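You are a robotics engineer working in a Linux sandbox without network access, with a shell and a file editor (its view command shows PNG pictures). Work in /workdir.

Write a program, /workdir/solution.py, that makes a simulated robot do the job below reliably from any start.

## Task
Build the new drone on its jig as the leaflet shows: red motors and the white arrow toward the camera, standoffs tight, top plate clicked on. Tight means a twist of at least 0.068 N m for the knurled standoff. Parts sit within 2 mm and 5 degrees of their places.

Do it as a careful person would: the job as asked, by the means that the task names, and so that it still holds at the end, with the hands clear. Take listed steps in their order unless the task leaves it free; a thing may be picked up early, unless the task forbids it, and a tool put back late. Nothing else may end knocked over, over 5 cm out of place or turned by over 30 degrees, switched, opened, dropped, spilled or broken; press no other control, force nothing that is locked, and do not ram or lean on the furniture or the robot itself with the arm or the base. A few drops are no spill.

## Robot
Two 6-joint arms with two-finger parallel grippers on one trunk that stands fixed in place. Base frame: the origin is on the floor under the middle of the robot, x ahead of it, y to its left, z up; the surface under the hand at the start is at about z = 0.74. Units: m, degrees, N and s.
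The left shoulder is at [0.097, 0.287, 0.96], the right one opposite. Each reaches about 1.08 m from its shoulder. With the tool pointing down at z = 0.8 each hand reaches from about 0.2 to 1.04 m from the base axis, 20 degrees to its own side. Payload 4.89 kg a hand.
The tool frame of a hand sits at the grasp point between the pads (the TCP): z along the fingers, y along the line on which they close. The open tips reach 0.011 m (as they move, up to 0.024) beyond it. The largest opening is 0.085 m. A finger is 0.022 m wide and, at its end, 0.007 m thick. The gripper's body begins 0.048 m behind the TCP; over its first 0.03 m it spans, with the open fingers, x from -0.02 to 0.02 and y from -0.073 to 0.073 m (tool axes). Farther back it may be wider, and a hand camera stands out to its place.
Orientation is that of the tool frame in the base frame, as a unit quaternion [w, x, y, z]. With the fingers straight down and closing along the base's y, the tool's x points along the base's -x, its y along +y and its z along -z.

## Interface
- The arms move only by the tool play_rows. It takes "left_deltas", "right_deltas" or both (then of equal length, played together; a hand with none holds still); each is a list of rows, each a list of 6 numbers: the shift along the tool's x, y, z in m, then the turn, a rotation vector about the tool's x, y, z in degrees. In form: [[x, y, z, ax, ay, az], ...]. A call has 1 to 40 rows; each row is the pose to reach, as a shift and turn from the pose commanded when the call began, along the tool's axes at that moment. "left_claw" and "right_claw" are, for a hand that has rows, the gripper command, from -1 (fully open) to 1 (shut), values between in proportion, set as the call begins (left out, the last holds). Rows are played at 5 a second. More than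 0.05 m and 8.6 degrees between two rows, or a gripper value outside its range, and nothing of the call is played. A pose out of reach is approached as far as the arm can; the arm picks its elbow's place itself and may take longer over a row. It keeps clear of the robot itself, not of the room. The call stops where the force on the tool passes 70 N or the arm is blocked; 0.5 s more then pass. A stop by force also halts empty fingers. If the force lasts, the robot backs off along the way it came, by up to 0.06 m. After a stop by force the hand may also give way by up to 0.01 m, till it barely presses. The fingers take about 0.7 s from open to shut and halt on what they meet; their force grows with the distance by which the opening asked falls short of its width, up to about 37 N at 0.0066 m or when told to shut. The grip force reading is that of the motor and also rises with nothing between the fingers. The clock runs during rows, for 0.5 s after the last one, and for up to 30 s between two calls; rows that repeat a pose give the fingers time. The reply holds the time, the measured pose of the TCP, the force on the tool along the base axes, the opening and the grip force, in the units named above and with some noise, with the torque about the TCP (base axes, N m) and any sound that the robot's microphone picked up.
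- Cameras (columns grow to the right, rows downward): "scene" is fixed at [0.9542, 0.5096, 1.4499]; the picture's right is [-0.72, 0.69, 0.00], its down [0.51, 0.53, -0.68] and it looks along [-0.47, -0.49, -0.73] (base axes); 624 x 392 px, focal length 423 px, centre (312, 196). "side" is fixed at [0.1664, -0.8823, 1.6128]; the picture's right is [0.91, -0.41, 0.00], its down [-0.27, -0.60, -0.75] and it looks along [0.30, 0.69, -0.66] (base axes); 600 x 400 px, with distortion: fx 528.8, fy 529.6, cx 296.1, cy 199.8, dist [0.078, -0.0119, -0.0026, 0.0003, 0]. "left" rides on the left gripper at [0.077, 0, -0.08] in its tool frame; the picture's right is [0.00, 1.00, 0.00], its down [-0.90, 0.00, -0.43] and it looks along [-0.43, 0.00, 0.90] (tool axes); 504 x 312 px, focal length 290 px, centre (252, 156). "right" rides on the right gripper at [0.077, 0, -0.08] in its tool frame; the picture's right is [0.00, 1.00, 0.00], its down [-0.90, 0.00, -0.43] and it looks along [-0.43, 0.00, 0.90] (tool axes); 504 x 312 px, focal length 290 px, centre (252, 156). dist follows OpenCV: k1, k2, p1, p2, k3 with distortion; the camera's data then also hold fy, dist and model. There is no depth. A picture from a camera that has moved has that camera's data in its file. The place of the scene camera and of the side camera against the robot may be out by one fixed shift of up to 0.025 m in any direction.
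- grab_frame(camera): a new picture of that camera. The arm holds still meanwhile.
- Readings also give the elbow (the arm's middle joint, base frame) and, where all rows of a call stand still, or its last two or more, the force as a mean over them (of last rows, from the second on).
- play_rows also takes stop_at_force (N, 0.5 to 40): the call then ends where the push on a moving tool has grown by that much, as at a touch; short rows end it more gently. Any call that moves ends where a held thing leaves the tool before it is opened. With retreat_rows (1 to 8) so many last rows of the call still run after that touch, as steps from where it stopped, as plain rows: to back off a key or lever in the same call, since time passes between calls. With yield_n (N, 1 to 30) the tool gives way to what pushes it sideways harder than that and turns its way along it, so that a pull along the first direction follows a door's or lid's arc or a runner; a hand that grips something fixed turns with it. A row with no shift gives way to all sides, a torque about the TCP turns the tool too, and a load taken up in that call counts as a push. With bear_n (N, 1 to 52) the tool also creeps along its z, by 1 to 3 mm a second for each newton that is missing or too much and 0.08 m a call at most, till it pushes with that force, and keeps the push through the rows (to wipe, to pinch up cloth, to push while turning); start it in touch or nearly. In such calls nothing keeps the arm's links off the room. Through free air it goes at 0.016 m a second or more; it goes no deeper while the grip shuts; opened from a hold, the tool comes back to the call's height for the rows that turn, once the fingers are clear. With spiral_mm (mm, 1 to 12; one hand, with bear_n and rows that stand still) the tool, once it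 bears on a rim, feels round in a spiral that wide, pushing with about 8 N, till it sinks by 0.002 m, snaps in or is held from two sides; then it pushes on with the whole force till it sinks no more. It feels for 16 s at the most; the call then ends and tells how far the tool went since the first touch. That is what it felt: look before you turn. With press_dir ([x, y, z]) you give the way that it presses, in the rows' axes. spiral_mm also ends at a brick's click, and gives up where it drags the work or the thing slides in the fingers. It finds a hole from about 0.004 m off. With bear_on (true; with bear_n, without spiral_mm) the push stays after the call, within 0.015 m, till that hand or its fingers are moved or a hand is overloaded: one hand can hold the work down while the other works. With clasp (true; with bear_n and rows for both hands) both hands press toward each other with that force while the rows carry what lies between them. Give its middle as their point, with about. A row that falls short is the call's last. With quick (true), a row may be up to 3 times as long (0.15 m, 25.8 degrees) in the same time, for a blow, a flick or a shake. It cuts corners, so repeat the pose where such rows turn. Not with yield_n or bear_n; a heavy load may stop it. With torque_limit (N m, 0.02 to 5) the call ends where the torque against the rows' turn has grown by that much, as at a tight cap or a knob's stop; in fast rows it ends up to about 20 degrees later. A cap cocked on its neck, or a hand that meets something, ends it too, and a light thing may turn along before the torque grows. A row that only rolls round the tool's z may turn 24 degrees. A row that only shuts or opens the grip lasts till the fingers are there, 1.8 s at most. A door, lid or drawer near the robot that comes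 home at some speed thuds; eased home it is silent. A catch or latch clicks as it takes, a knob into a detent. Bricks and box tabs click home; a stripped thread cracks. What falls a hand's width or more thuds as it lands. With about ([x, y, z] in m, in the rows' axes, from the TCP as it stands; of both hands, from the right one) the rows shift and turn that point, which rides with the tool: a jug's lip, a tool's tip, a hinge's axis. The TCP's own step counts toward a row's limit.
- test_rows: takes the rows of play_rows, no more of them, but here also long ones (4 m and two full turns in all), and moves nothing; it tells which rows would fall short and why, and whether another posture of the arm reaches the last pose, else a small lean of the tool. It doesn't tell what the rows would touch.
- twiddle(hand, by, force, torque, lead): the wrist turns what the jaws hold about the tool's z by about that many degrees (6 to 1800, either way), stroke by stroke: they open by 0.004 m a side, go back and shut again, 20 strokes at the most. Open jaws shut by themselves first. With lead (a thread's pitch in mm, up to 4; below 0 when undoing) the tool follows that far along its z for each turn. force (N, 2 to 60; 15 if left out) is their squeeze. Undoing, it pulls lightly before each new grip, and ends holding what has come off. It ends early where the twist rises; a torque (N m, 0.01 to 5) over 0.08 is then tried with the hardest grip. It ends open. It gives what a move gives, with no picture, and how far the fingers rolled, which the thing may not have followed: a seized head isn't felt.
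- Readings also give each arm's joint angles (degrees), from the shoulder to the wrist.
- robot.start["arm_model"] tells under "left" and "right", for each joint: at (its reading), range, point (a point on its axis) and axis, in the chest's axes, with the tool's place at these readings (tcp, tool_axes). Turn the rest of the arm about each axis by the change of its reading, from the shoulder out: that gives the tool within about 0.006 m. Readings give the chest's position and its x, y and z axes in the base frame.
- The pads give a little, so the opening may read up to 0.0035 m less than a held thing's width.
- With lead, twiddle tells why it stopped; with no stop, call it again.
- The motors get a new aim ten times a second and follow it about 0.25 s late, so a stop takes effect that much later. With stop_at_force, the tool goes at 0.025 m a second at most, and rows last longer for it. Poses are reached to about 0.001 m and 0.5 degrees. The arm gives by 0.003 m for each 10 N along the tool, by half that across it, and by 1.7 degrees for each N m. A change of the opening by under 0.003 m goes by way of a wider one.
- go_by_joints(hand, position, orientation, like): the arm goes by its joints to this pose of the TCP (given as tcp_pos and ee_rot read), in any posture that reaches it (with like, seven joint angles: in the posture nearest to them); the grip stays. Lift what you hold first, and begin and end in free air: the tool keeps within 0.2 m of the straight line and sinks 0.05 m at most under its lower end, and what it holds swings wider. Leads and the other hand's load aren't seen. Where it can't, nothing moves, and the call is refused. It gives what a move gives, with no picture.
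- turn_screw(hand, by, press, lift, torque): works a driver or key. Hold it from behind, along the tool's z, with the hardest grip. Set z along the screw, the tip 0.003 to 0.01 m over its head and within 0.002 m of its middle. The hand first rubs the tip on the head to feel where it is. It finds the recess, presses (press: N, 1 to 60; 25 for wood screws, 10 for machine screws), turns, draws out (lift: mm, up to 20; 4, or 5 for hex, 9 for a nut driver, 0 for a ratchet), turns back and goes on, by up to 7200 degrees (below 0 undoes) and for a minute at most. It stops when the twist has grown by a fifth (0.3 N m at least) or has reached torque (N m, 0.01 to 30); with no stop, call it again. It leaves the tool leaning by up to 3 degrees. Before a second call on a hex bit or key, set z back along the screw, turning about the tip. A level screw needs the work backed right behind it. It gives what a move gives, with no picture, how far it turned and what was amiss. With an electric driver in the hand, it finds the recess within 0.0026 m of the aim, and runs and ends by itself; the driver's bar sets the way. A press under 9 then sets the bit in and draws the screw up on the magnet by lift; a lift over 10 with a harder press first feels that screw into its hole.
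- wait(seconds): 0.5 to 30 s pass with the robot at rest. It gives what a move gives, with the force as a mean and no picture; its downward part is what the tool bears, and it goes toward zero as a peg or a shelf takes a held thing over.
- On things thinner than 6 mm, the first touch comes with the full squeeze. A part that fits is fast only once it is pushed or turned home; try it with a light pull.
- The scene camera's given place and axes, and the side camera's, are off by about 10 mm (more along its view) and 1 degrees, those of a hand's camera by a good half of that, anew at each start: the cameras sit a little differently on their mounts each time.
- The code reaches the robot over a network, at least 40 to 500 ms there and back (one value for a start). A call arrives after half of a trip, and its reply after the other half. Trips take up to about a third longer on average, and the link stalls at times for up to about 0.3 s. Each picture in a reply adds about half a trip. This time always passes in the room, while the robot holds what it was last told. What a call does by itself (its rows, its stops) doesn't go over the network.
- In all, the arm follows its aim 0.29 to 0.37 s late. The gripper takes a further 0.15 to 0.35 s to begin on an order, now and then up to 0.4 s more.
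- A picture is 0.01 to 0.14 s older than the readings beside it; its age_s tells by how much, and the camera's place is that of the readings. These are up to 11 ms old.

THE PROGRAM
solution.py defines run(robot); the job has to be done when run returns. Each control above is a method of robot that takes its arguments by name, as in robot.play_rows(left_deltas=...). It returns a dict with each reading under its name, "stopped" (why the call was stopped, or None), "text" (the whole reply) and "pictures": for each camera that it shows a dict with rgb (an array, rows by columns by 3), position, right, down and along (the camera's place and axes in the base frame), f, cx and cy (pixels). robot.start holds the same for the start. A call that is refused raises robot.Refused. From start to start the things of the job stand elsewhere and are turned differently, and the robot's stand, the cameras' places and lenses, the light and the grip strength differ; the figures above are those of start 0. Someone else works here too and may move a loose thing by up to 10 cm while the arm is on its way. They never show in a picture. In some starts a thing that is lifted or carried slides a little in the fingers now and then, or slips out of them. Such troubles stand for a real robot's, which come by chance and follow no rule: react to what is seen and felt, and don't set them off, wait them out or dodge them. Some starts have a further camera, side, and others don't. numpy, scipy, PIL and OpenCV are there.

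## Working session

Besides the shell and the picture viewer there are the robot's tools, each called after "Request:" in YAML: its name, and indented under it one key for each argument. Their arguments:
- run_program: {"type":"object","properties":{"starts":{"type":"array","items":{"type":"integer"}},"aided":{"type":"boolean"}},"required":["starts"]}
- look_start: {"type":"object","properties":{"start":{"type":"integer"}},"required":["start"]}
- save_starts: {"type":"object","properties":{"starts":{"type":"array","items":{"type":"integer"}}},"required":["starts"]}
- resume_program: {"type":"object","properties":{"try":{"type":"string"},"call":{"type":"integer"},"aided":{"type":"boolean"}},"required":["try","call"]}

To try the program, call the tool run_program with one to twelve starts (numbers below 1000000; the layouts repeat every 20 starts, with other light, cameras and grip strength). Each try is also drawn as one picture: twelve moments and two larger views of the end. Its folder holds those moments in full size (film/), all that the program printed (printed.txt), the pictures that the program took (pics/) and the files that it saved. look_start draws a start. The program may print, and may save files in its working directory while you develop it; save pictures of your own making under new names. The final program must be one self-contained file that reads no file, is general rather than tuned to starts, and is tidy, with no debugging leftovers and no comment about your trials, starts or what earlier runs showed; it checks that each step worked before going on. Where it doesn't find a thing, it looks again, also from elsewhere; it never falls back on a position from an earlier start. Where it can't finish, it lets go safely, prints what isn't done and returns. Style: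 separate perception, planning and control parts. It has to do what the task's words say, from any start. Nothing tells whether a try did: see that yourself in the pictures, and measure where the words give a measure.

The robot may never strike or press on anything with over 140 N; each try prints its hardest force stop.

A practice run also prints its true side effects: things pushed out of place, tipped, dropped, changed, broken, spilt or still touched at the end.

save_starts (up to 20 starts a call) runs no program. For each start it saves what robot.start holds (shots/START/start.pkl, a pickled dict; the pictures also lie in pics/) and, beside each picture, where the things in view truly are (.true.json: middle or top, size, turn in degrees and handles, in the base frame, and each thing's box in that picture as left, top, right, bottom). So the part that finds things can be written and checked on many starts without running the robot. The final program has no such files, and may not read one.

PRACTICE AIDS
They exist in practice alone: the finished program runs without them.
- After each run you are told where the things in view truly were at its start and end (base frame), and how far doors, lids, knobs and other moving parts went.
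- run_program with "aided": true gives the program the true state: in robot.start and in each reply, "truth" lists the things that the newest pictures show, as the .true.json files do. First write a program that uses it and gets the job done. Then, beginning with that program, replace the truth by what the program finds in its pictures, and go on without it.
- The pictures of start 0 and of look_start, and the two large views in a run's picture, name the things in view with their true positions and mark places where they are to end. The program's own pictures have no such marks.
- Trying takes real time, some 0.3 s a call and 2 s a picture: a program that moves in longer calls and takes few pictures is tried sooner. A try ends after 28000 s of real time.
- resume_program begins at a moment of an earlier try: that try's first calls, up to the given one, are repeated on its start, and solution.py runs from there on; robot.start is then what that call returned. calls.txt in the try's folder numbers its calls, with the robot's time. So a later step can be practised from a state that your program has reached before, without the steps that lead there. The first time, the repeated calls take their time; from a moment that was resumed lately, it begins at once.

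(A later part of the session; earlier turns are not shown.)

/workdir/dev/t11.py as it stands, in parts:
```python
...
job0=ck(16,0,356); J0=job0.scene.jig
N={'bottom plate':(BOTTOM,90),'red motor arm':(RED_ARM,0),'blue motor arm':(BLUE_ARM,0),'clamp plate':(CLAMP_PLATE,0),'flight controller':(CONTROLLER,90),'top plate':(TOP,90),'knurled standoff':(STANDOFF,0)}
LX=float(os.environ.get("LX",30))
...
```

```bash
cd /workdir; grep -hE '^(load|follow)' runs/017_start*/log.txt | sed -E 's/^load ([a-z ]+) \[[^]]*\]\[[^]]*\]/L \1/; s/  */ /g; s/motor arm//; s/flight controller/fc/' | cut -c1-130 | awk '{k=$2; a[k]=a[k] "\n" $0} END{for(k in a) print a[k]}' | head -135
```

```text
L red  pin [-0.9 0.8 -0. 0. -0. -0.6] 0.73 free [-0.4 0.8 -0.9 0.1 0.4 -0.6]
L red  pin [ 0.1 -0.3 0. 0. 0. -0.3] 0.59 free [-0.9 -0.3 1.3 0.1 -1.4 -0.2]
follow red  pin [ 0. -0.3 0. 0. 0. -0.3] 0.75 free [-0.9 -0.3 1.2 0.2 -0.7 -0.3] 0.80
follow red  pin [ 0. -0.4 0. 0. 0. -0.4] 0.79 free [-1.2 -0.3 1.3 0.2 0.9 -0.4] 0.81
L red  pin [-0.6 0.1 -0. 0. 0. 0. ] 0.79 free [-0.1 0.1 -0.6 0. 0.1 0. ]
L red  pin [-1.1 -0.3 -0. -0. 0. -0. ] 0.82 free [-0.5 -0.2 -0.8 0. 0.1 0. ]
follow red  pin [-1.1 -0.3 -0. -0. 0. -0. ] 0.87 free [-0.5 -0.2 -0.8 -0. 0.2 0. ] 0.89
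L red  pin [-1. 0.2 -0. -0. -0. -0.2] 0.78 free [-0.8 0.2 -0.2 -0.2 0.4 -0.2]
follow red  pin [-1.1 0.1 -0. -0. 0. -0. ] 0.75 free [-0.8 0.1 -0.4 -0.2 1.3 0.1] 0.81
L red  pin [-0.6 -0.4 -0. 0. 0. 0.1] 0.72 free [-0.7 -0.5 -0. 0.2 0.5 0.1]
follow red  pin [-0.6 -0.4 -0. 0. 0. 0.1] 0.77 free [-1.1 -0.4 0.4 0. 0.5 0.1] 0.77
L red  pin [-0.2 -0.5 0. -0. 0. 0.6] 0.88 free [-0.5 -0.5 0.3 -0. 0.3 0.7]
follow red  pin [-0.2 -0.5 0. -0. 0. 0.6] 0.87 free [-0.5 -0.5 0.4 -0. 0.3 0.7] 0.88
L red  pin [-0.6 -0.5 -0. 0. -0. 0.4] 0.69 free [-0.4 -0.5 -0.3 0.2 0.8 0.3]
follow red  pin [-0.6 -0.5 -0. 0. 0. 0.3] 0.76 free [-0.4 -0.5 -0.3 0.3 1.1 0.3] 0.79
L red  pin [-0.5 -0.1 0. 0. 0. 0.1] 0.75 free [-0.7 -0.2 0. 0.1 1.7 0.4]
follow red  pin [-0.6 -0.1 0. 0. 0. 0.2] 0.77 free [-0.2 -0.1 -0.4 0.1 1.1 0.4] 0.79
L red  pin [-0.5 0.6 -0. 0. 0. -0.3] 0.75 free [-0.4 0.6 -0.3 0.1 0.9 -0.4]
L red  pin [-0.6 0.4 -0. -0. -0. -0.2] 0.74 free [-0.4 0.4 -0.4 -0.2 0.8 -0.2]
follow red  pin [-0.7 0.3 -0. -0. -0. 0.1] 0.75 free [-0.3 0.4 -0.6 -0.2 1.3 -0.1] 0.78
L red  pin [-0.2 0.1 0. -0. 0. -0.1] 0.75 free [-0.8 0.1 0.9 -0.1 -0.2 -0. ]
follow red  pin [-0.1 0. 0. -0. 0. 0. ] 0.78 free [-0.6 0.1 0.8 -0.1 -0.7 -0.1] 0.82
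L red  pin [-0.7 -0.2 -0. 0. 0. 0.2] 0.73 free [-0.8 -0.1 -0.1 -0. 0.7 0.2]
follow red  pin [-0.6 -0.1 -0. -0. 0. 0.3] 0.74 free [-0.7 -0.1 -0.1 -0.1 1. 0.3] 0.76

L fc pin [0.4 0.1 0. 0. 0. 0.6] 0.79 free [0.4 0.1 0.1 0. 0. 0.6]
follow fc pin [0.4 0.2 0. 0. 0. 0.3] 0.82 free [0.4 0.1 0. 0. 0.8 0.5] 0.84
L fc pin [ 0.2 -0.1 0. 0. 0. -0. ] 0.75 free [-0.4 -0.2 0.7 -0. 0.5 -0.1]
follow fc pin [ 0.2 -0.1 0. -0. 0. -0.1] 0.76 free [-0.4 -0.1 0.7 -0. 0.9 -0.1] 0.81
L fc pin [-0.2 -0.1 0. -0. 0. -0.1] 0.72 free [-0.9 -0.1 0.8 -0. 1. -0. ]
follow fc pin [-0.2 -0.1 0. -0. 0. -0.3] 0.64 free [-1.1 -0.1 1.1 0. 0.9 -0. ] 0.70
L fc pin [0.3 0.6 0. 0. 0. 0.4] 0.73 free [-0.1 0.6 0.5 0. 1. 0.3]
follow fc pin [ 0.4 0.6 0. -0. 0. 0.1] 0.74 free [-0.6 0.6 1.1 0. 0.6 0.3] 0.79
L fc pin [-0.4 0. 0. 0. 0. -0.3] 0.72 free [-1.1 0.2 0.9 0. 0.7 -0.3]
follow fc pin [-0.3 0.1 0. 0. 0. -0.7] 0.69 free [-1.3 0.3 1.2 0. 0.6 -0.4] 0.73

L bottom plate pin [-0.2 0.4 0. -0. 0. -0.3] 0.82 free [-0.2 0.4 0.5 -0. 0.2 -0.3]
follow bottom plate pin [-0.2 0.3 0. -0. 0. -0.1] 0.81 free [-0.3 0.3 0.5 -0.2 0.3 -0.2] 0.85
L bottom plate pin [-0.1 -0.1 0. 0. 0. -0. ] 0.79 free [-0.1 -0.1 0.2 0.1 0.1 -0. ]
follow bottom plate pin [-0.2 -0.1 0. 0. 0. -0.1] 0.79 free [-0.2 -0.1 0.3 0.1 0.3 -0.1] 0.81
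L bottom plate pin [-0.4 0.1 -0. 0. -0. 0.1] 0.71 free [-0.3 0.3 -0.3 -0.1 0.6 0.1]
follow bottom plate pin [-0.3 0.2 -0. 0. -0. 0.1] 0.76 free [-0.4 0.2 -0.2 -0.1 0.6 0.1] 0.83
L bottom plate pin [-0.2 0.2 0. 0. 0. -0.1] 0.73 free [-0.4 0.3 0.9 0.1 0.5 -0.1]
follow bottom plate pin [-0.4 0.2 0. 0. 0. -0.1] 0.77 free [-0.4 0.3 0.8 0.2 0.4 -0. ] 0.82

L top plate pin [ 0.2 -0. -0. 0. 0. -0.3] 0.73 free [ 0.1 -0. -0.5 0. 1. -0.3]
follow top plate SLID pin [ 1.1 0. 3.4 -0. -5.1 -0.3] 0.61 free [ 0.7 -0. 3. -0. -4.2 -0.2] 0.72
follow top plate SLID pin [ 0.2 -0.1 4.7 -0. -1.9 0.3] 0.70 free [ 0.2 -0. 4.2 -0. -0.9 -0.1] 0.74
L top plate pin [-0.1 -0.1 -0. 0. 0. -0.8] 0.67 free [-0.1 -0.1 -0.4 -0. 0.8 -0.8]
follow top plate pin [ 0.1 -0.1 -0. -0. 0. -0.2] 0.76 free [-0. -0. -0.3 0. 0.7 -0.6] 0.75
L top plate pin [ 0.1 0.4 -0. 0. 0. 0.6] 0.66 free [ 0.2 0.4 -0.5 0.1 0.7 0.5]
follow top plate pin [ 0. 0.4 -0. 0. 0. 0.3] 0.74 free [ 0. 0.4 -0.2 0. 0.6 0.4] 0.74
L top plate pin [ 0.3 -0.1 -0. 0. 0. 0.2] 0.76 free [ 0.5 -0.1 -0.4 0. 0.3 0.2]
follow top plate pin [ 0.3 -0.1 -0. 0. 0. 0.2] 0.79 free [ 0.3 -0. -0.2 0.1 0.2 0.2] 0.79
L top plate pin [-0.5 -0.5 -0. 0. 0. 0.3] 0.66 free [-0.3 -0.5 -0.5 0.1 0.8 0.3]
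follow top plate pin [-0.1 -0.3 -0. -0. 0. -0.3] 0.72 free [-0.1 -0.4 -0.1 0.1 0.2 -0. ] 0.69

L clamp plate pin [ 0.2 0.2 0. -0. 0. 0.1] 0.75 free [-0.4 0.2 1.3 -0. -0.1 0. ]
follow clamp plate pin [ 0.6 0.2 0. -0. 0. 0.1] 0.77 free [ 0.2 0.2 0.5 -0.1 0.2 0.1] 0.77
L clamp plate pin [ 0.4 0.4 0. -0. 0. 0.1] 0.75 free [-0.2 0.4 0.8 -0.1 0.3 0.1]
follow clamp plate pin [ 0.6 0.4 0. -0. 0. 0.2] 0.76 free [ 0.2 0.4 0.3 -0. 0.3 0.1] 0.75
L clamp plate pin [0. 0.2 0. 0. 0. 0.2] 0.73 free [-0.6 0.3 0.9 -0.1 0. 0.1]
follow clamp plate pin [0.3 0.2 0. 0. 0. 0.1] 0.72 free [-0.1 0.2 0.2 -0.1 0.4 0.1] 0.71
L clamp plate pin [-0. 0.1 0. 0. 0. 0. ] 0.79 free [-0.6 0.1 0.8 0. 0. 0. ]
follow clamp plate pin [0.1 0.1 0. 0. 0. 0. ] 0.78 free [-0.1 0.1 -0.1 0.1 0.7 0. ] 0.79
L clamp plate pin [ 0.5 -0.1 0. 0. 0. -0. ] 0.76 free [-0.2 -0.1 1. 0.1 0.1 -0. ]
follow clamp plate pin [ 0.8 -0.1 0. 0. 0. -0.1] 0.75 free [ 0.4 -0.1 0.4 0.1 0.2 -0.1] 0.73
L clamp plate pin [ 0.4 -0.2 0. -0. 0. -0. ] 0.78 free [-0.2 -0.2 0.9 0.1 0.1 -0. ]
follow clamp plate pin [ 0.6 -0.3 0. 0. 0. -0.1] 0.71 free [ 0.1 -0.2 0.6 0.2 0. -0.1] 0.69

L standoff pin [-0.6 -0.5 0. 0. -0. -0. ] 0.91 free [-0.7 -0.6 0.5 0. -0.6 0. ]
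follow standoff pin [-0.5 -0.7 0. 0. -0. -0. ] 0.86 free [-0.7 -0.7 0.4 0. -0.6 0. ] 0.88
L standoff pin [-0.5 -0.3 0. 0. -0. -0. ] 0.87 free [-0.5 -0.4 0.4 0. -0.9 0. ]
follow standoff pin [-0.5 -0.3 0. 0. -0. -0. ] 0.84 free [-0.6 -0.3 0.4 0. -0.8 0. ] 0.86
L standoff pin [-0.4 0.9 0. -0. -0. -0. ] 0.86 free [-0.6 1. 0.7 -0. -1. -0. ]
follow standoff pin [-0.5 1. 0. -0. -0. 0. ] 0.85 free [-0.7 1.1 1. 0. -1.3 0. ] 0.94
L standoff pin [-0.4 -0.1 0. -0. 0. -0. ] 0.70 free [-1.5 -0.1 0.9 -0. 2. -0. ]
follow standoff pin [-0.3 -0.2 0. -0. 0. -0. ] 0.95 free [-0.5 -0.2 0.5 -0. 1.8 -0. ] 0.94
L standoff pin [-0.4 -0. -0. -0. 0. 0. ] 0.85 free [-0.2 0. -0. 0. 1.5 0. ]
follow standoff pin [-0.4 -0.1 -0. -0. 0. 0. ] 0.92 free [-0.1 -0.1 -0.4 0. 1.2 0. ] 0.93
L standoff pin [-0.4 0.1 0. 0. 0. 0. ] 0.90 free [-0.2 0.1 -0.2 0. 1.6 0. ]
follow standoff pin [-0.5 -0. -0. -0. 0. -0. ] 0.94 free [ 0. 0.1 -0.5 0. 2.2 0. ] 0.94
L standoff pin [ 0.1 0.1 -0. -0. -0. 0. ] 0.70 free [ 0.3 0.8 -0.3 -0. 0.2 0. ]
follow standoff pin [ 0.1 0.6 -0. -0. -0. 0. ] 0.95 free [ 0.8 0.7 -1. -0. -0.2 0. ] 0.98
L standoff pin [-0.2 -0.3 0. 0. -0. 0. ] 0.76 free [-0.4 -0.3 0.3 0. -0.5 0. ]
follow standoff pin [-0.3 -0.4 0. 0. -0. 0. ] 0.76 free [-0.3 -0.3 0.3 0. -0.5 0. ] 0.75
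L standoff pin [-0.7 0.7 0. -0. -0. -0. ] 0.98 free [-0.8 0.8 0.1 -0. -0.2 -0. ]
follow standoff pin [-0.7 0.8 0. 0. -0. -0. ] 0.91 free [-0.7 0.8 0.1 -0. -0.2 -0. ] 0.92
L standoff pin [-0.4 0.2 0. 0. -0. -0. ] 0.81 free [-0.7 0.3 0.6 0. -0.7 0. ]
follow standoff pin [-0.3 0. 0. 0. -0. -0. ] 0.76 free [-0.8 0.1 0.8 -0. -0.8 0. ] 0.85
L standoff pin [-0.4 0.1 0. -0. -0. -0. ] 0.91 free [-0.5 0.1 0.3 -0. -0.6 -0. ]
follow standoff pin [-0.5 0.1 0. -0. -0. -0. ] 0.83 free [-0.7 0.1 0.7 0. -1.2 -0. ] 0.97
L standoff pin [-0.5 0.3 0. -0. -0. 0. ] 0.86 free [-0.7 0.5 0.5 -0. -0.9 -0. ]
follow standoff pin [-0.5 0.3 0. -0. -0. -0. ] 0.77 free [-0.7 0.4 0.4 -0. -0.6 -0. ] 0.78
L standoff pin [-0.6 -0.1 -0. 0. 0. 0. ] 0.39 free [-0.6 -0.1 0. 0. 0.4 -0. ]
follow standoff pin [-0.9 0.7 0. -0. -0. -0. ] 0.92 free [-0.8 0.7 -0.1 -0. -0.4 -0. ] 0.92
L standoff pin [ 0. 1.3 0. -0. -0. -0. ] 0.83 free [ 0.1 1.3 -0. -0. -0.7 0. ]
follow standoff pin [-0.1 1.2 0. 0. -0. -0. ] 0.80 free [ 0.1 1.2 -0.1 0. -0.8 0. ] 0.80
L standoff pin [-0. -0.5 0. 0. -0. -0. ] 0.91 free [-0.1 -0.6 0.4 0. -0.5 0. ]
follow standoff pin [-0.1 -0.5 0. 0. -0. -0. ] 0.78 free [-0.3 -0.4 0.6 0. -0.7 0. ] 0.87
L standoff pin [-0.6 0.4 0. 0. -0. -0. ] 0.79 free [-1. 0.3 0.6 0. -0.1 0. ]
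follow standoff pin [-0.8 -0.1 0. 0. -0. 0. ] 0.73 free [-1. -0.2 1.1 0.1 -1.4 0. ] 0.81
L standoff pin [-0.8 0.9 0. -0. -0. -0. ] 0.78 free [-0.6 0.9 -0.2 -0.1 -0.6 -0. ]
follow standoff pin [-0.8 0.8 0. -0. -0. 0. ] 0.75 free [-0.3 0.8 -0.5 -0.1 -0.5 -0. ] 0.76
L standoff pin [ 0.4 0.6 -0. 0. 0. 0. ] 0.48 free [ 1.1 0.5 -1. 0. -0.1 0. ]
follow standoff pin [ 0.2 0.5 0. 0. -0. -0. ] 0.95 free [ 0.7 0.5 -0.6 0. -1.3 0. ] 0.96
L standoff pin [-1. -0.7 -0. -0. 0. 0. ] 0.72 free [-1. -0.8 -0.4 -0. 1.1 0. ]
follow standoff pin [-0.6 0.3 0. -0. -0. 0. ] 0.88 free [-0.7 0.3 0.3 -0.1 -0.1 -0. ] 0.90
L standoff pin [-0.7 0.5 0. -0. -0. -0. ] 0.78 free [-0.8 0.7 0.4 -0. -0.7 -0. ]
follow standoff pin [-0.7 0.6 0. -0. -0. -0. ] 0.84 free [-0.9 0.7 0.5 -0. -0.6 -0. ] 0.86
L standoff pin [-0.4 -0.2 0. 0. -0. 0. ] 0.80 free [-0.7 -0.5 0.5 -0. -0.9 -0. ]
follow standoff pin [-0.8 -0.6 0. 0. -0. 0. ] 0.74 free [-1. -0.6 1. 0. -1.4 0. ] 0.78
L standoff pin [ 0. 0.4 0. -0. -0. -0. ] 0.82 free [-0.3 0.5 0.5 -0. -1.1 -0. ]
follow standoff pin [-0.5 0.6 0. -0. -0. -0. ] 0.84 free [-0.5 0.6 0.8 -0. -1.6 -0. ] 0.99
L standoff pin [-0.5 1. -0. -0. -0. -0. ] 0.82 free [-0.5 1.2 0.5 -0. -0.8 -0. ]
follow standoff pin [-0.5 1. 0. -0. -0. -0. ] 0.86 free [-0.6 1.1 0.6 -0. -1. -0. ] 0.95

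L blue  pin [-0.5 -0.1 -0. -0. 0. -0.2] 0.80 free [-0.4 -0.1 -0.2 -0.1 0.6 -0.2]
follow blue  pin [-0.3 -0.1 -0. 0. -0. -0. ] 0.81 free [-0.2 -0.1 -0.3 0. 0.9 0.1] 0.85
L blue  pin [-0.1 0.2 -0. 0. -0. -0.2] 0.72 free [-0. 0.2 -0.1 0. -0.1 -0.2]
follow blue  pin [ 0.1 0.3 -0. 0. 0. -0.2] 0.83 free [ 0.1 0.3 -0. 0.1 0.6 -0.2] 0.83
L blue  pin [-0.9 -0. -0. 0. -0. -0.3] 0.65 free [-0.2 -0. -0.4 -0. -2.6 -0.2]
follow blue  pin [-1. -0. -0. 0. -0. -0.4] 0.79 free [-0.4 -0. -0.3 0. -2.2 -0.3] 0.82
L blue  pin [-0.2 -0.4 -0. 0. 0. 0.2] 0.78 free [-0.1 -0.4 -0.2 0.1 0.9 0.1]
follow blue  pin [-0.1 -0.3 -0. 0. 0. -0.1] 0.80 free [-0.2 -0.4 -0. 0.1 1.1 -0. ] 0.81
L blue  pin [-0.7 0.1 -0. 0. -0. -0.4] 0.77 free [-0.6 0.1 -0.2 0.2 0.1 -0.3]
follow blue  pin [-0.7 0.2 -0. 0. 0. -0.2] 0.80 free [-1. 0.2 0.2 0. 1.2 -0.2] 0.82
L blue  pin [-0.9 0.2 -0. 0. -0. -0.3] 0.77 free [-0.7 0.2 -0.2 0. 0.4 -0.3]
L blue  pin [0.1 0. 0. 0. 0. 0.1] 0.78 free [ 0.1 0.1 -0. 0.1 0.3 0.1]
follow blue  pin [ 0.2 0.1 -0. 0. 0. 0.2] 0.82 free [ 0.3 0.1 -0.2 0. 0.9 0.2] 0.84
L blue  pin [-0.1 0.6 -0. 0. 0. -0.2] 0.72 free [-0. 0.6 -0.1 0. 0.3 -0.2]
follow blue  pin [-0. 0.5 -0. 0. 0. -0.4] 0.80 free [ 0.1 0.5 -0.2 0.2 0.9 -0.5] 0.84
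L blue  pin [-0.5 -0.6 -0. 0. 0. 0.2] 0.90 free [-0.5 -0.6 0. 0. 0.2 0.2]
follow blue  pin [-0.5 -0.6 -0. 0. 0. 0.2] 0.90 free [-0.5 -0.6 -0. 0. 0.3 0.2] 0.92
```

```bash
cd /workdir; grep -h '^STEP' runs/017_start*/log.txt | awk '{printf "%s ", $5} $2==12{print ""}'; grep -hE '^(end|ENDS|TAKE .* stand|measure stand)' runs/017_start14/log.txt | tail -24 | cut -c1-200 | sed 's/  */ /g'; awk '/TAKE .* top plate/{p=1} p' runs/017_start14/log.txt | grep -v grab_frame | cut -c1-190 | sed 's/  */ /g' | head -60
```

```text
2 5 6 2 2 3 3 3 4 26 10 5 
4 2 4 2 2 3 3 3 3 3 3 4 
10 3 4 2 5 3 3 3 3 4 6 4 
15 2 2 3 4 3 3 4 3 3 4 3 
measure standoff [-20.66 -20.95 33.5 ][39.57 0. 0. ] -> True [-21.33 -20.9 33.54][39.57 0. -0. ] [0.78, 0.8, 0.86]
measure standoff [-99.5 106.53 4.99][-92.74 90. 179.45] -> True [-99.89 106.61 5.02][-93.16 90. 179.29] [0.84, 0.66, 0.82]
end None
end 0.39215686274509803
ENDS False
TAKE left standoff [-99.89 106.61 5.02][-93.16 90. 179.29] grip [-21.1 0. 18. ][ 0. 90. 0.] to [-105.22 144.1 4.9 ][29.99 90. 0. ]
measure standoff [-105.22 144.1 4.9 ][29.99 90. 0. ] -> True [-105.95 143.12 4.94][29.79 90. 0. ] [0.87, 0.82, 0.93]
end 0.34536082474226804
end 0.4342105263157895
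ENDS False
TAKE left standoff [-105.95 143.12 4.94][29.79 90. 0. ] grip [-21.1 0. 24. ][ 0. 90. 0.] to [-105.22 144.1 4.9 ][29.99 90. 0. ]
measure standoff [-105.22 144.1 4.9 ][29.99 90. 0. ] -> True [-104.85 143.71 4.93][30.37 90. 0. ] [0.82, 0.69, 0.86]
end 0.3711340206185567
end 0.4413793103448276
ENDS False
TAKE left standoff [-104.85 143.71 4.93][30.37 90. 0. ] grip [-21.1 0. 24. ][ 0. 90. 0.] to [-105.22 144.1 4.9 ][29.99 90. 0. ]
measure standoff [-105.22 144.1 4.9 ][29.99 90. 0. ] -> True [-105.84 143.07 4.94][30.23 90. 0. ] [0.83, 0.78, 0.94]
end 0.3179190751445087
end 0.43243243243243246
ENDS True
TAKE left standoff [-105.84 143.07 4.94][30.23 90. 0. ] grip [-20.47 0. 29.84][180. 40. 180.] to [-93.75 150.72 0.6 ][-150.01 7. -0. ]
measure standoff [-93.75 150.72 0. ][-150.01 0. 0. ] -> True [-92.49 151.27 0.02][-150.01 0. 0. ] [0.93, 0.93, 0.79]
TAKE left standoff [-92.49 151.27 0.02][-150.01 0. 0. ] grip [ 0. -0. 39.][-40. 0. 180.] to [ 21.24 -21.5 33.5 ][179.46 0. 0. ]
measure standoff [ 21.24 -21.5 33.5 ][179.46 0. 0. ] -> True [ 20.47 -20.71 33.56][179.46 0. -0. ] [0.95, 0.89, 0.9]
TAKE right top plate [ 105.18 -209.51 -0.18][101.81 -0.41 0.56] grip [ 0. -0. 35.15][ -0. 0. 180.] to [ 0.14 0.06 51.5 ][179.47 0. 0. ]
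 #658 2011s r rows2 {'claw': 0.22} [ 751.3 -158.6 825.4] F [0.1, 0.9, 1.0] w32.4 g0 
 #659 2012s r rows3 [ 752.6 -159. 796. ] F [0.3, -0.1, 0.1] w32.4 g0 
 #660 2013s r rows1 [ 751.6 -159.6 797.2] F [-0.8, -0.5, 0.1] w33.1 g0 
 #661 2016s r rows8 {'stop_at_force': 4} [ 752. -159.6 776. ] F [-0.5, -0.9, 0.4] w32.6 g0 
 #662 2016s r rows1 [ 751.7 -158.9 776.3] F [-0.3, -0.1, 0.3] w32.6 g0 
 #663 2018s r rows1 [ 751.3 -160.2 775.1] F [0.3, -0.5, 0.5] w32.6 g0 
 #664 2019s r rows2 {'claw': 1.0} [ 751.2 -160.1 775.2] F [0.2, -0.2, 0.2] w24.0 g30 
load top plate [ 0.61 0.15 35.13][ 0.27 0.16 179.98] pin [ 0.2 -0. -0. 0. 0. -0.3] 0.73 free [ 0.1 -0. -0.5 0. 1. -0.3]
 #666 2021s r rows4 [ 750.9 -160.5 810.1] F [-0.6, 0.0, -0.6] w24.0 g30 
 #667 2025s r rows12 [647.6 51. 870.7] F [-0.3, 0.2, -0.4] w24.0 g30 
SEAT top plate [ 0.14 0.06 51.5 ][179.47 0. 0. ]
follow top plate SLID pin [ 1.1 0. 3.4 -0. -5.1 -0.3] 0.61 free [ 0.7 -0. 3. -0. -4.2 -0.2] 0.72
 #669 2027s r rows4 [649. 49. 841.2] F [-0.3, 0.2, 0.1] w24.0 g30 
 #670 2028s r rows1 [649.8 49.7 840.1] F [-0.3, 0.1, -0.6] w24.0 g30 
 miss [ 0.2 0.1 10.1]
 #671 2030s r rows16 {'stop_at_force': 2} [650.2 50. 836.4] F [-1.5, -0.8, 0.0] w24.0 g29 stopped in row 6 (right): TOUCH 
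 miss [0.6 0.4 6.4]
 #672 2032s r rows4 {'bear_n': 6, 'press_dir': [-0.08395637149244103, -0.0034926810728091984, 0.9964633103455175]} [650.1 50.2 831.3] F [-2.2, -0.3, 3.9] w24.0 g30 
 miss [0.5 0.5 1.3]
 #673 2033s r rows4 {'bear_n': 15, 'press_dir': [-0.0819530288010931, -0.0015064233049486902, 0.9966350544503004]} [650. 50.3 831.1] F [-4.8, -2.3, 13.8] w24.0 g30 
TROUBLE the top plate has not clicked
RECOVER
 #674 2034s r rows3 [649.4 48.6 852.5] F [0.1, 0.5, -0.6] w24.0 g30 
 #675 2036s r rows4 [649.9 49.1 887.9] F [-0.6, 1.0, -0.8] w24.0 g31 
 #676 2039s r rows6 [ 644.9 -129.6 820.6] F [0.2, -0.4, 0.0] w24.0 g30 
follow top plate SLID pin [ 0.2 -0.1 4.7 -0. -1.9 0.3] 0.70 free [ 0.2 -0. 4.2 -0. -0.9 -0.1] 0.74
 #678 2040s r rows3 [ 643.7 -129. 795.9] F [0.1, 0.4, 0.0] w24.0 g30 
 #679 2042s r rows1 [ 641.6 -130.3 793.8] F [0.9, -0.3, -0.2] w24.0 g30 
 #680 2045s r rows15 {'stop_at_force': 2.5} [ 642.2 -131. 779.6] F [-0.2, 0.2, 1.5] w24.0 g30 stopped in row 12 (right): TOUCH 
 #681 2046s r rows2 {'claw': 0.22} [ 642.1 -131. 779.6] F [-0.1, 0.0, -1.0] w32.8 g0 
 #682 2048s r rows4 [ 642.4 -129.4 821.2] F [0.3, -0.5, -0.8] w32.8 g0 
 #683 2050s r rows3 {'claw': -1.0} [ 657.1 -180.2 824.8] F [0.0, -0.2, 0.2] w85.1 g0 
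 #685 2052s r rows4 {'claw': -1.0} [654.2 -81.5 822.4] F [0.2, -0.2, 0.8] w85.1 g0 
 #687 2054s r rows3 {'claw': -1.0} [ 640.2 -130. 824.6] F [0.8, -0.4, 0.0] w85.1 g0 
measure top plate [ -5. -180. 0.][179.99 0. 0. ] -> True [ -5.11 -181. 0.34][-179.07 -0.58 0.44] [0.76, 0.76, 0.71]
TAKE right top plate [ -5.11 -181. 0.34][-179.07 -0.58 0.44] grip [ 0. -0. 35.15][ -0. 0. 180.] to [ 0.14 0.06 51.5 ][179.47 0. 0. ]
 #689 2057s r rows2 {'claw': 0.22} [ 641.1 -131.2 825.7] F [0.0, 0.2, -0.3] w33.5 g0 
 #690 2058s r rows3 [ 640.6 -131.7 796.8] F [-0.3, 0.4, -0.5] w33.5 g0 
 #691 2061s r rows8 {'stop_at_force': 4} [ 641.8 -130.9 776.6] F [-0.4, 0.2, -0.5] w33.5 g0 
 #692 2062s r rows1 [ 640.4 -130.6 774.6] F [-0.1, 0.2, 0.2] w33.5 g0 
 #693 2063s r rows1 [ 640.8 -131.3 775.6] F [-0.2, 0.0, -0.1] w33.5 g0 
 #694 2065s r rows2 {'claw': 1.0} [ 640.9 -131.3 775.8] F [0.0, 1.1, 0.3] w24.0 g30 
load top plate [-0.11 0.29 35.73][ 0.32 -0.12 179.89] pin [-0.1 -0.1 -0. 0. 0. -0.8] 0.67 free [-0.1 -0.1 -0.4 -0. 0.8 -0.8]
 #696 2067s r rows4 [ 641.3 -131. 810.1] F [1.0, 0.1, 0.2] w24.0 g30 
 #697 2069s r rows7 [648.3 49.3 873.5] F [1.1, 0.3, -0.9] w24.0 g30 
SEAT top plate [ 0.14 0.06 51.5 ][179.47 0. 0. ]
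follow top plate pin [ 0.1 -0.1 -0. -0. 0. -0.2] 0.76 free [-0. -0. -0.3 0. 0.7 -0.6] 0.75
 #699 2071s r rows4 [647.1 49.5 837.3] F [0.0, -0.1, 0.2] w24.0 g30 
 #700 2072s r rows1 [645.5 50. 836.7] F [0.1, 1.2, -0.3] w24.0 g29 
 #701 2073s r rows1 [645.5 49.9 837.8] F [0.0, -0.4, -0.9] w24.0 g30 
 #702 2074s r rows1 [645.5 49.9 837.8] F [1.2, 0.7, -0.6] w24.0 g30 
 miss [-0.6 0.2 10.5]
 #703 2076s r rows16 {'stop_at_force': 2} [645.2 49.4 832.5] F [0.1, 0.3, 0.3] w24.0 g29 stopped in row 8 (right): TOUCH 
 miss [-0.9 -0.3 5.2]
 #704 2078s r rows4 {'bear_n': 6, 'press_dir': [0.001991982072161351, -0.004003963964324322, 0.9999900000899993]} [645.8 49.7 826.6] F [-1.2, -0.7, 2.2] w24.0 g30 heard: snap 
 miss [-0.4 -0.1 -0.7]
 #705 2080s r rows4 {'bear_n': 15, 'press_dir': [-3.999980000100001e-06, -0.0019999900000500005, 0.9999980000100004]} [645.9 49.7 826.6] F [-2.0, -1.7, 15.1] w24.0 g30 
 #706 2082s r rows2 {'claw': 0.22} [645.9 49.7 826.6] F [-0.3, -0.8, 0.2] w32.9 g0 
 #707 2084s r rows5 [644.9 50.4 861.1] F [-1.0, -0.6, 0.0] w32.9 g0 
```

```bash
cd /workdir; grep -hE '^(CHECK |SEAT|   miss)' runs/017_start*/log.txt | sed 's/  */ /g' | awk '/^SEAT/{s=$2; n=0; m=""} /miss/{n++; sub(/ miss /,""); m=m $0} /^CHECK/{sub(/.*(True|False) /,""); if(s!="standoff") print s, m, "=>", $0}' | sort | cut -c1-220
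```

```text
blue [ 0. -0.4 17.1][0.6 0. 0.1] => [0.54 0.23 0.14]
blue [ 0.1 -0.2 16.7][ 0.2 -0.7 2.2] => [ 0.74 -0.37 0.29]
blue [ 0.4 0.3 17. ][ 1.1 0.5 -0.7] => [0.42 0.57 0.42]
blue [-0.1 0.1 17.5][-0.4 -0.7 6. ][ 0.6 -0.5 1.1] => [1.05 0.35 0.37]
blue [-0.1 0.3 17.3][-0.3 0. 0.2] => [0.66 0.18 0.22]
blue [-0.2 -0.3 16.8][-0.1 0.4 -0.1] => [ 0.65 -0.11 0.43]
blue [-0.4 0.3 17.4][-0.1 -0.2 -0.4] => [ 0.62 -0.04 0.15]
blue [-0.4 0.4 16.9][-0.1 0.1 -0.3] => [ 0.79 -0.07 0.03]
bottom [ 0.1 -0.3 9.6][ 0. -0. 0.6] => [ 0.42 -0.47 0.2 ]
bottom [-0.1 0.1 10.3][ 0.1 -0.2 -0.1] => [ 0.43 -0.62 0.13]
bottom [-0.5 -0.1 10. ][-0.9 -1. 3.4][ 0. -0.4 0.9] => [ 0.25 -0.34 0.1 ]
bottom [0.2 0. 9.7][0.1 0. 0.4] => [ 0.21 -0.22 0.25]
clamp [ 0.5 -0. 12. ][ 0. 0.1 10.2][-0.1 0.1 2.5][-0. 2. 0.6] => [0.58 0.12 0.58]
clamp [-0. -0.3 13.3][ 0.1 0.2 10.9][ 0.1 0.3 10.6][-0.6 -0.3 0.6] => [ 0.11 -0.19 0.78]
clamp [-0.4 0. 13.2][-0. 0.1 0.4] => [ 0.16 -0.19 0.26]
clamp [-0.5 0. 12.6][-0.5 0.1 0.7] => [ 0.56 -0.39 0.26]
flight [ 0.1 -0.6 13.9][-0.2 0. 0.6] => [0.42 0.2 1.23]
flight [ 0.2 -0.1 14. ][ 0.7 0. 10.5][-0. -0.4 3.6][-0.8 -1.1 0.9] => [0.5 0.94 1.23]
flight [ 0.3 -0. 14.7][ 0.9 -0.9 11.1][0.1 0.5 3.8][0.9 1. 0.8] => [0.43 0.07 0.71]
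flight [-0.4 0. 14.4][0.4 0.2 9.8][-0. -0.2 1.3] => [0.33 0.66 1.59]
red [ 0. 0.7 17. ][-0.2 -0.1 0. ] => [ 0.07 -0.35 0.86]
red [ 0.1 -0.1 16.5][ 0.4 -0.5 0.2] => [0.31 0.29 0.37]
red [ 0.2 -0.6 16.6][-0. 0. 11.9][-0.5 0.1 7.7][-0.4 0.4 16.2][-0.2 -1.1 0.7] => [ 0.29 -0.01 0.25]
red [ 0.3 -0.1 16.8][ 0.2 -0.4 -0.6] => [ 0.34 -0.24 0.36]
red [-0. -0.4 16.5][ 0.1 -0.5 0.9] => [0.68 0.34 0.5 ]
red [-0.1 0.1 17. ][-0.6 -0.3 0.2] => [0.35 0.21 0.16]
red [-0.4 0.2 16.7][ 0.1 -0.3 -0.4] => [0.75 0.22 0.47]
red [-0.5 0.4 17.1][ 0.2 0. -0.3] => [0.48 1. 0.78]
top [ 0.7 0. 10.4][0.4 0.2 5.4][-0.1 -0.1 2. ][-0.4 -0.1 -0.2] => [ 0.21 -0.62 0.56]
top [-0.1 0.6 10.4][-0.3 -0.3 -0.5] => [ 0.35 -0.76 0.64]
top [-0.5 0.2 9.9][-0.4 0.2 0.7] => [ 0.41 -0.26 0.55]
top [-0.6 0.2 10.5][-0.9 -0.3 5.2][-0.4 -0.1 -0.7] => [ 0.4 -0.46 0.55]
```

```bash
cd /workdir; wc -l src/*.py dev/x_*.py; ls runs | tail -20
```

```text
   281 src/a_geometry.py
    93 src/a_shapes.py
   154 src/b_fit.py
   152 src/b_jig.py
   143 src/b_parts.py
    98 src/b_scene.py
    76 src/c_kin.py
   240 src/c_plan.py
   122 src/d_control.py
   319 src/e_job.py
    74 dev/x_1.py
    38 dev/x_2.py
    26 dev/x_3.py
    54 dev/x_4.py
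     7 dev/x_common.py
    57 dev/x_harness.py
    51 dev/x_job.py
    39 dev/x_lib.py
     8 dev/x_pre.py
    30 dev/x_small.py
    24 dev/x_survey.py
  2086 total
008_start4
008_start5
008_start6
008_start7
008_start8
008_start9
009_start14
010_start0
010_start14
010_start4
011_start0
012_start0
013_start0
014_start0
015_start0
016_start0
017_start14
017_start3
017_start5
017_start8
```

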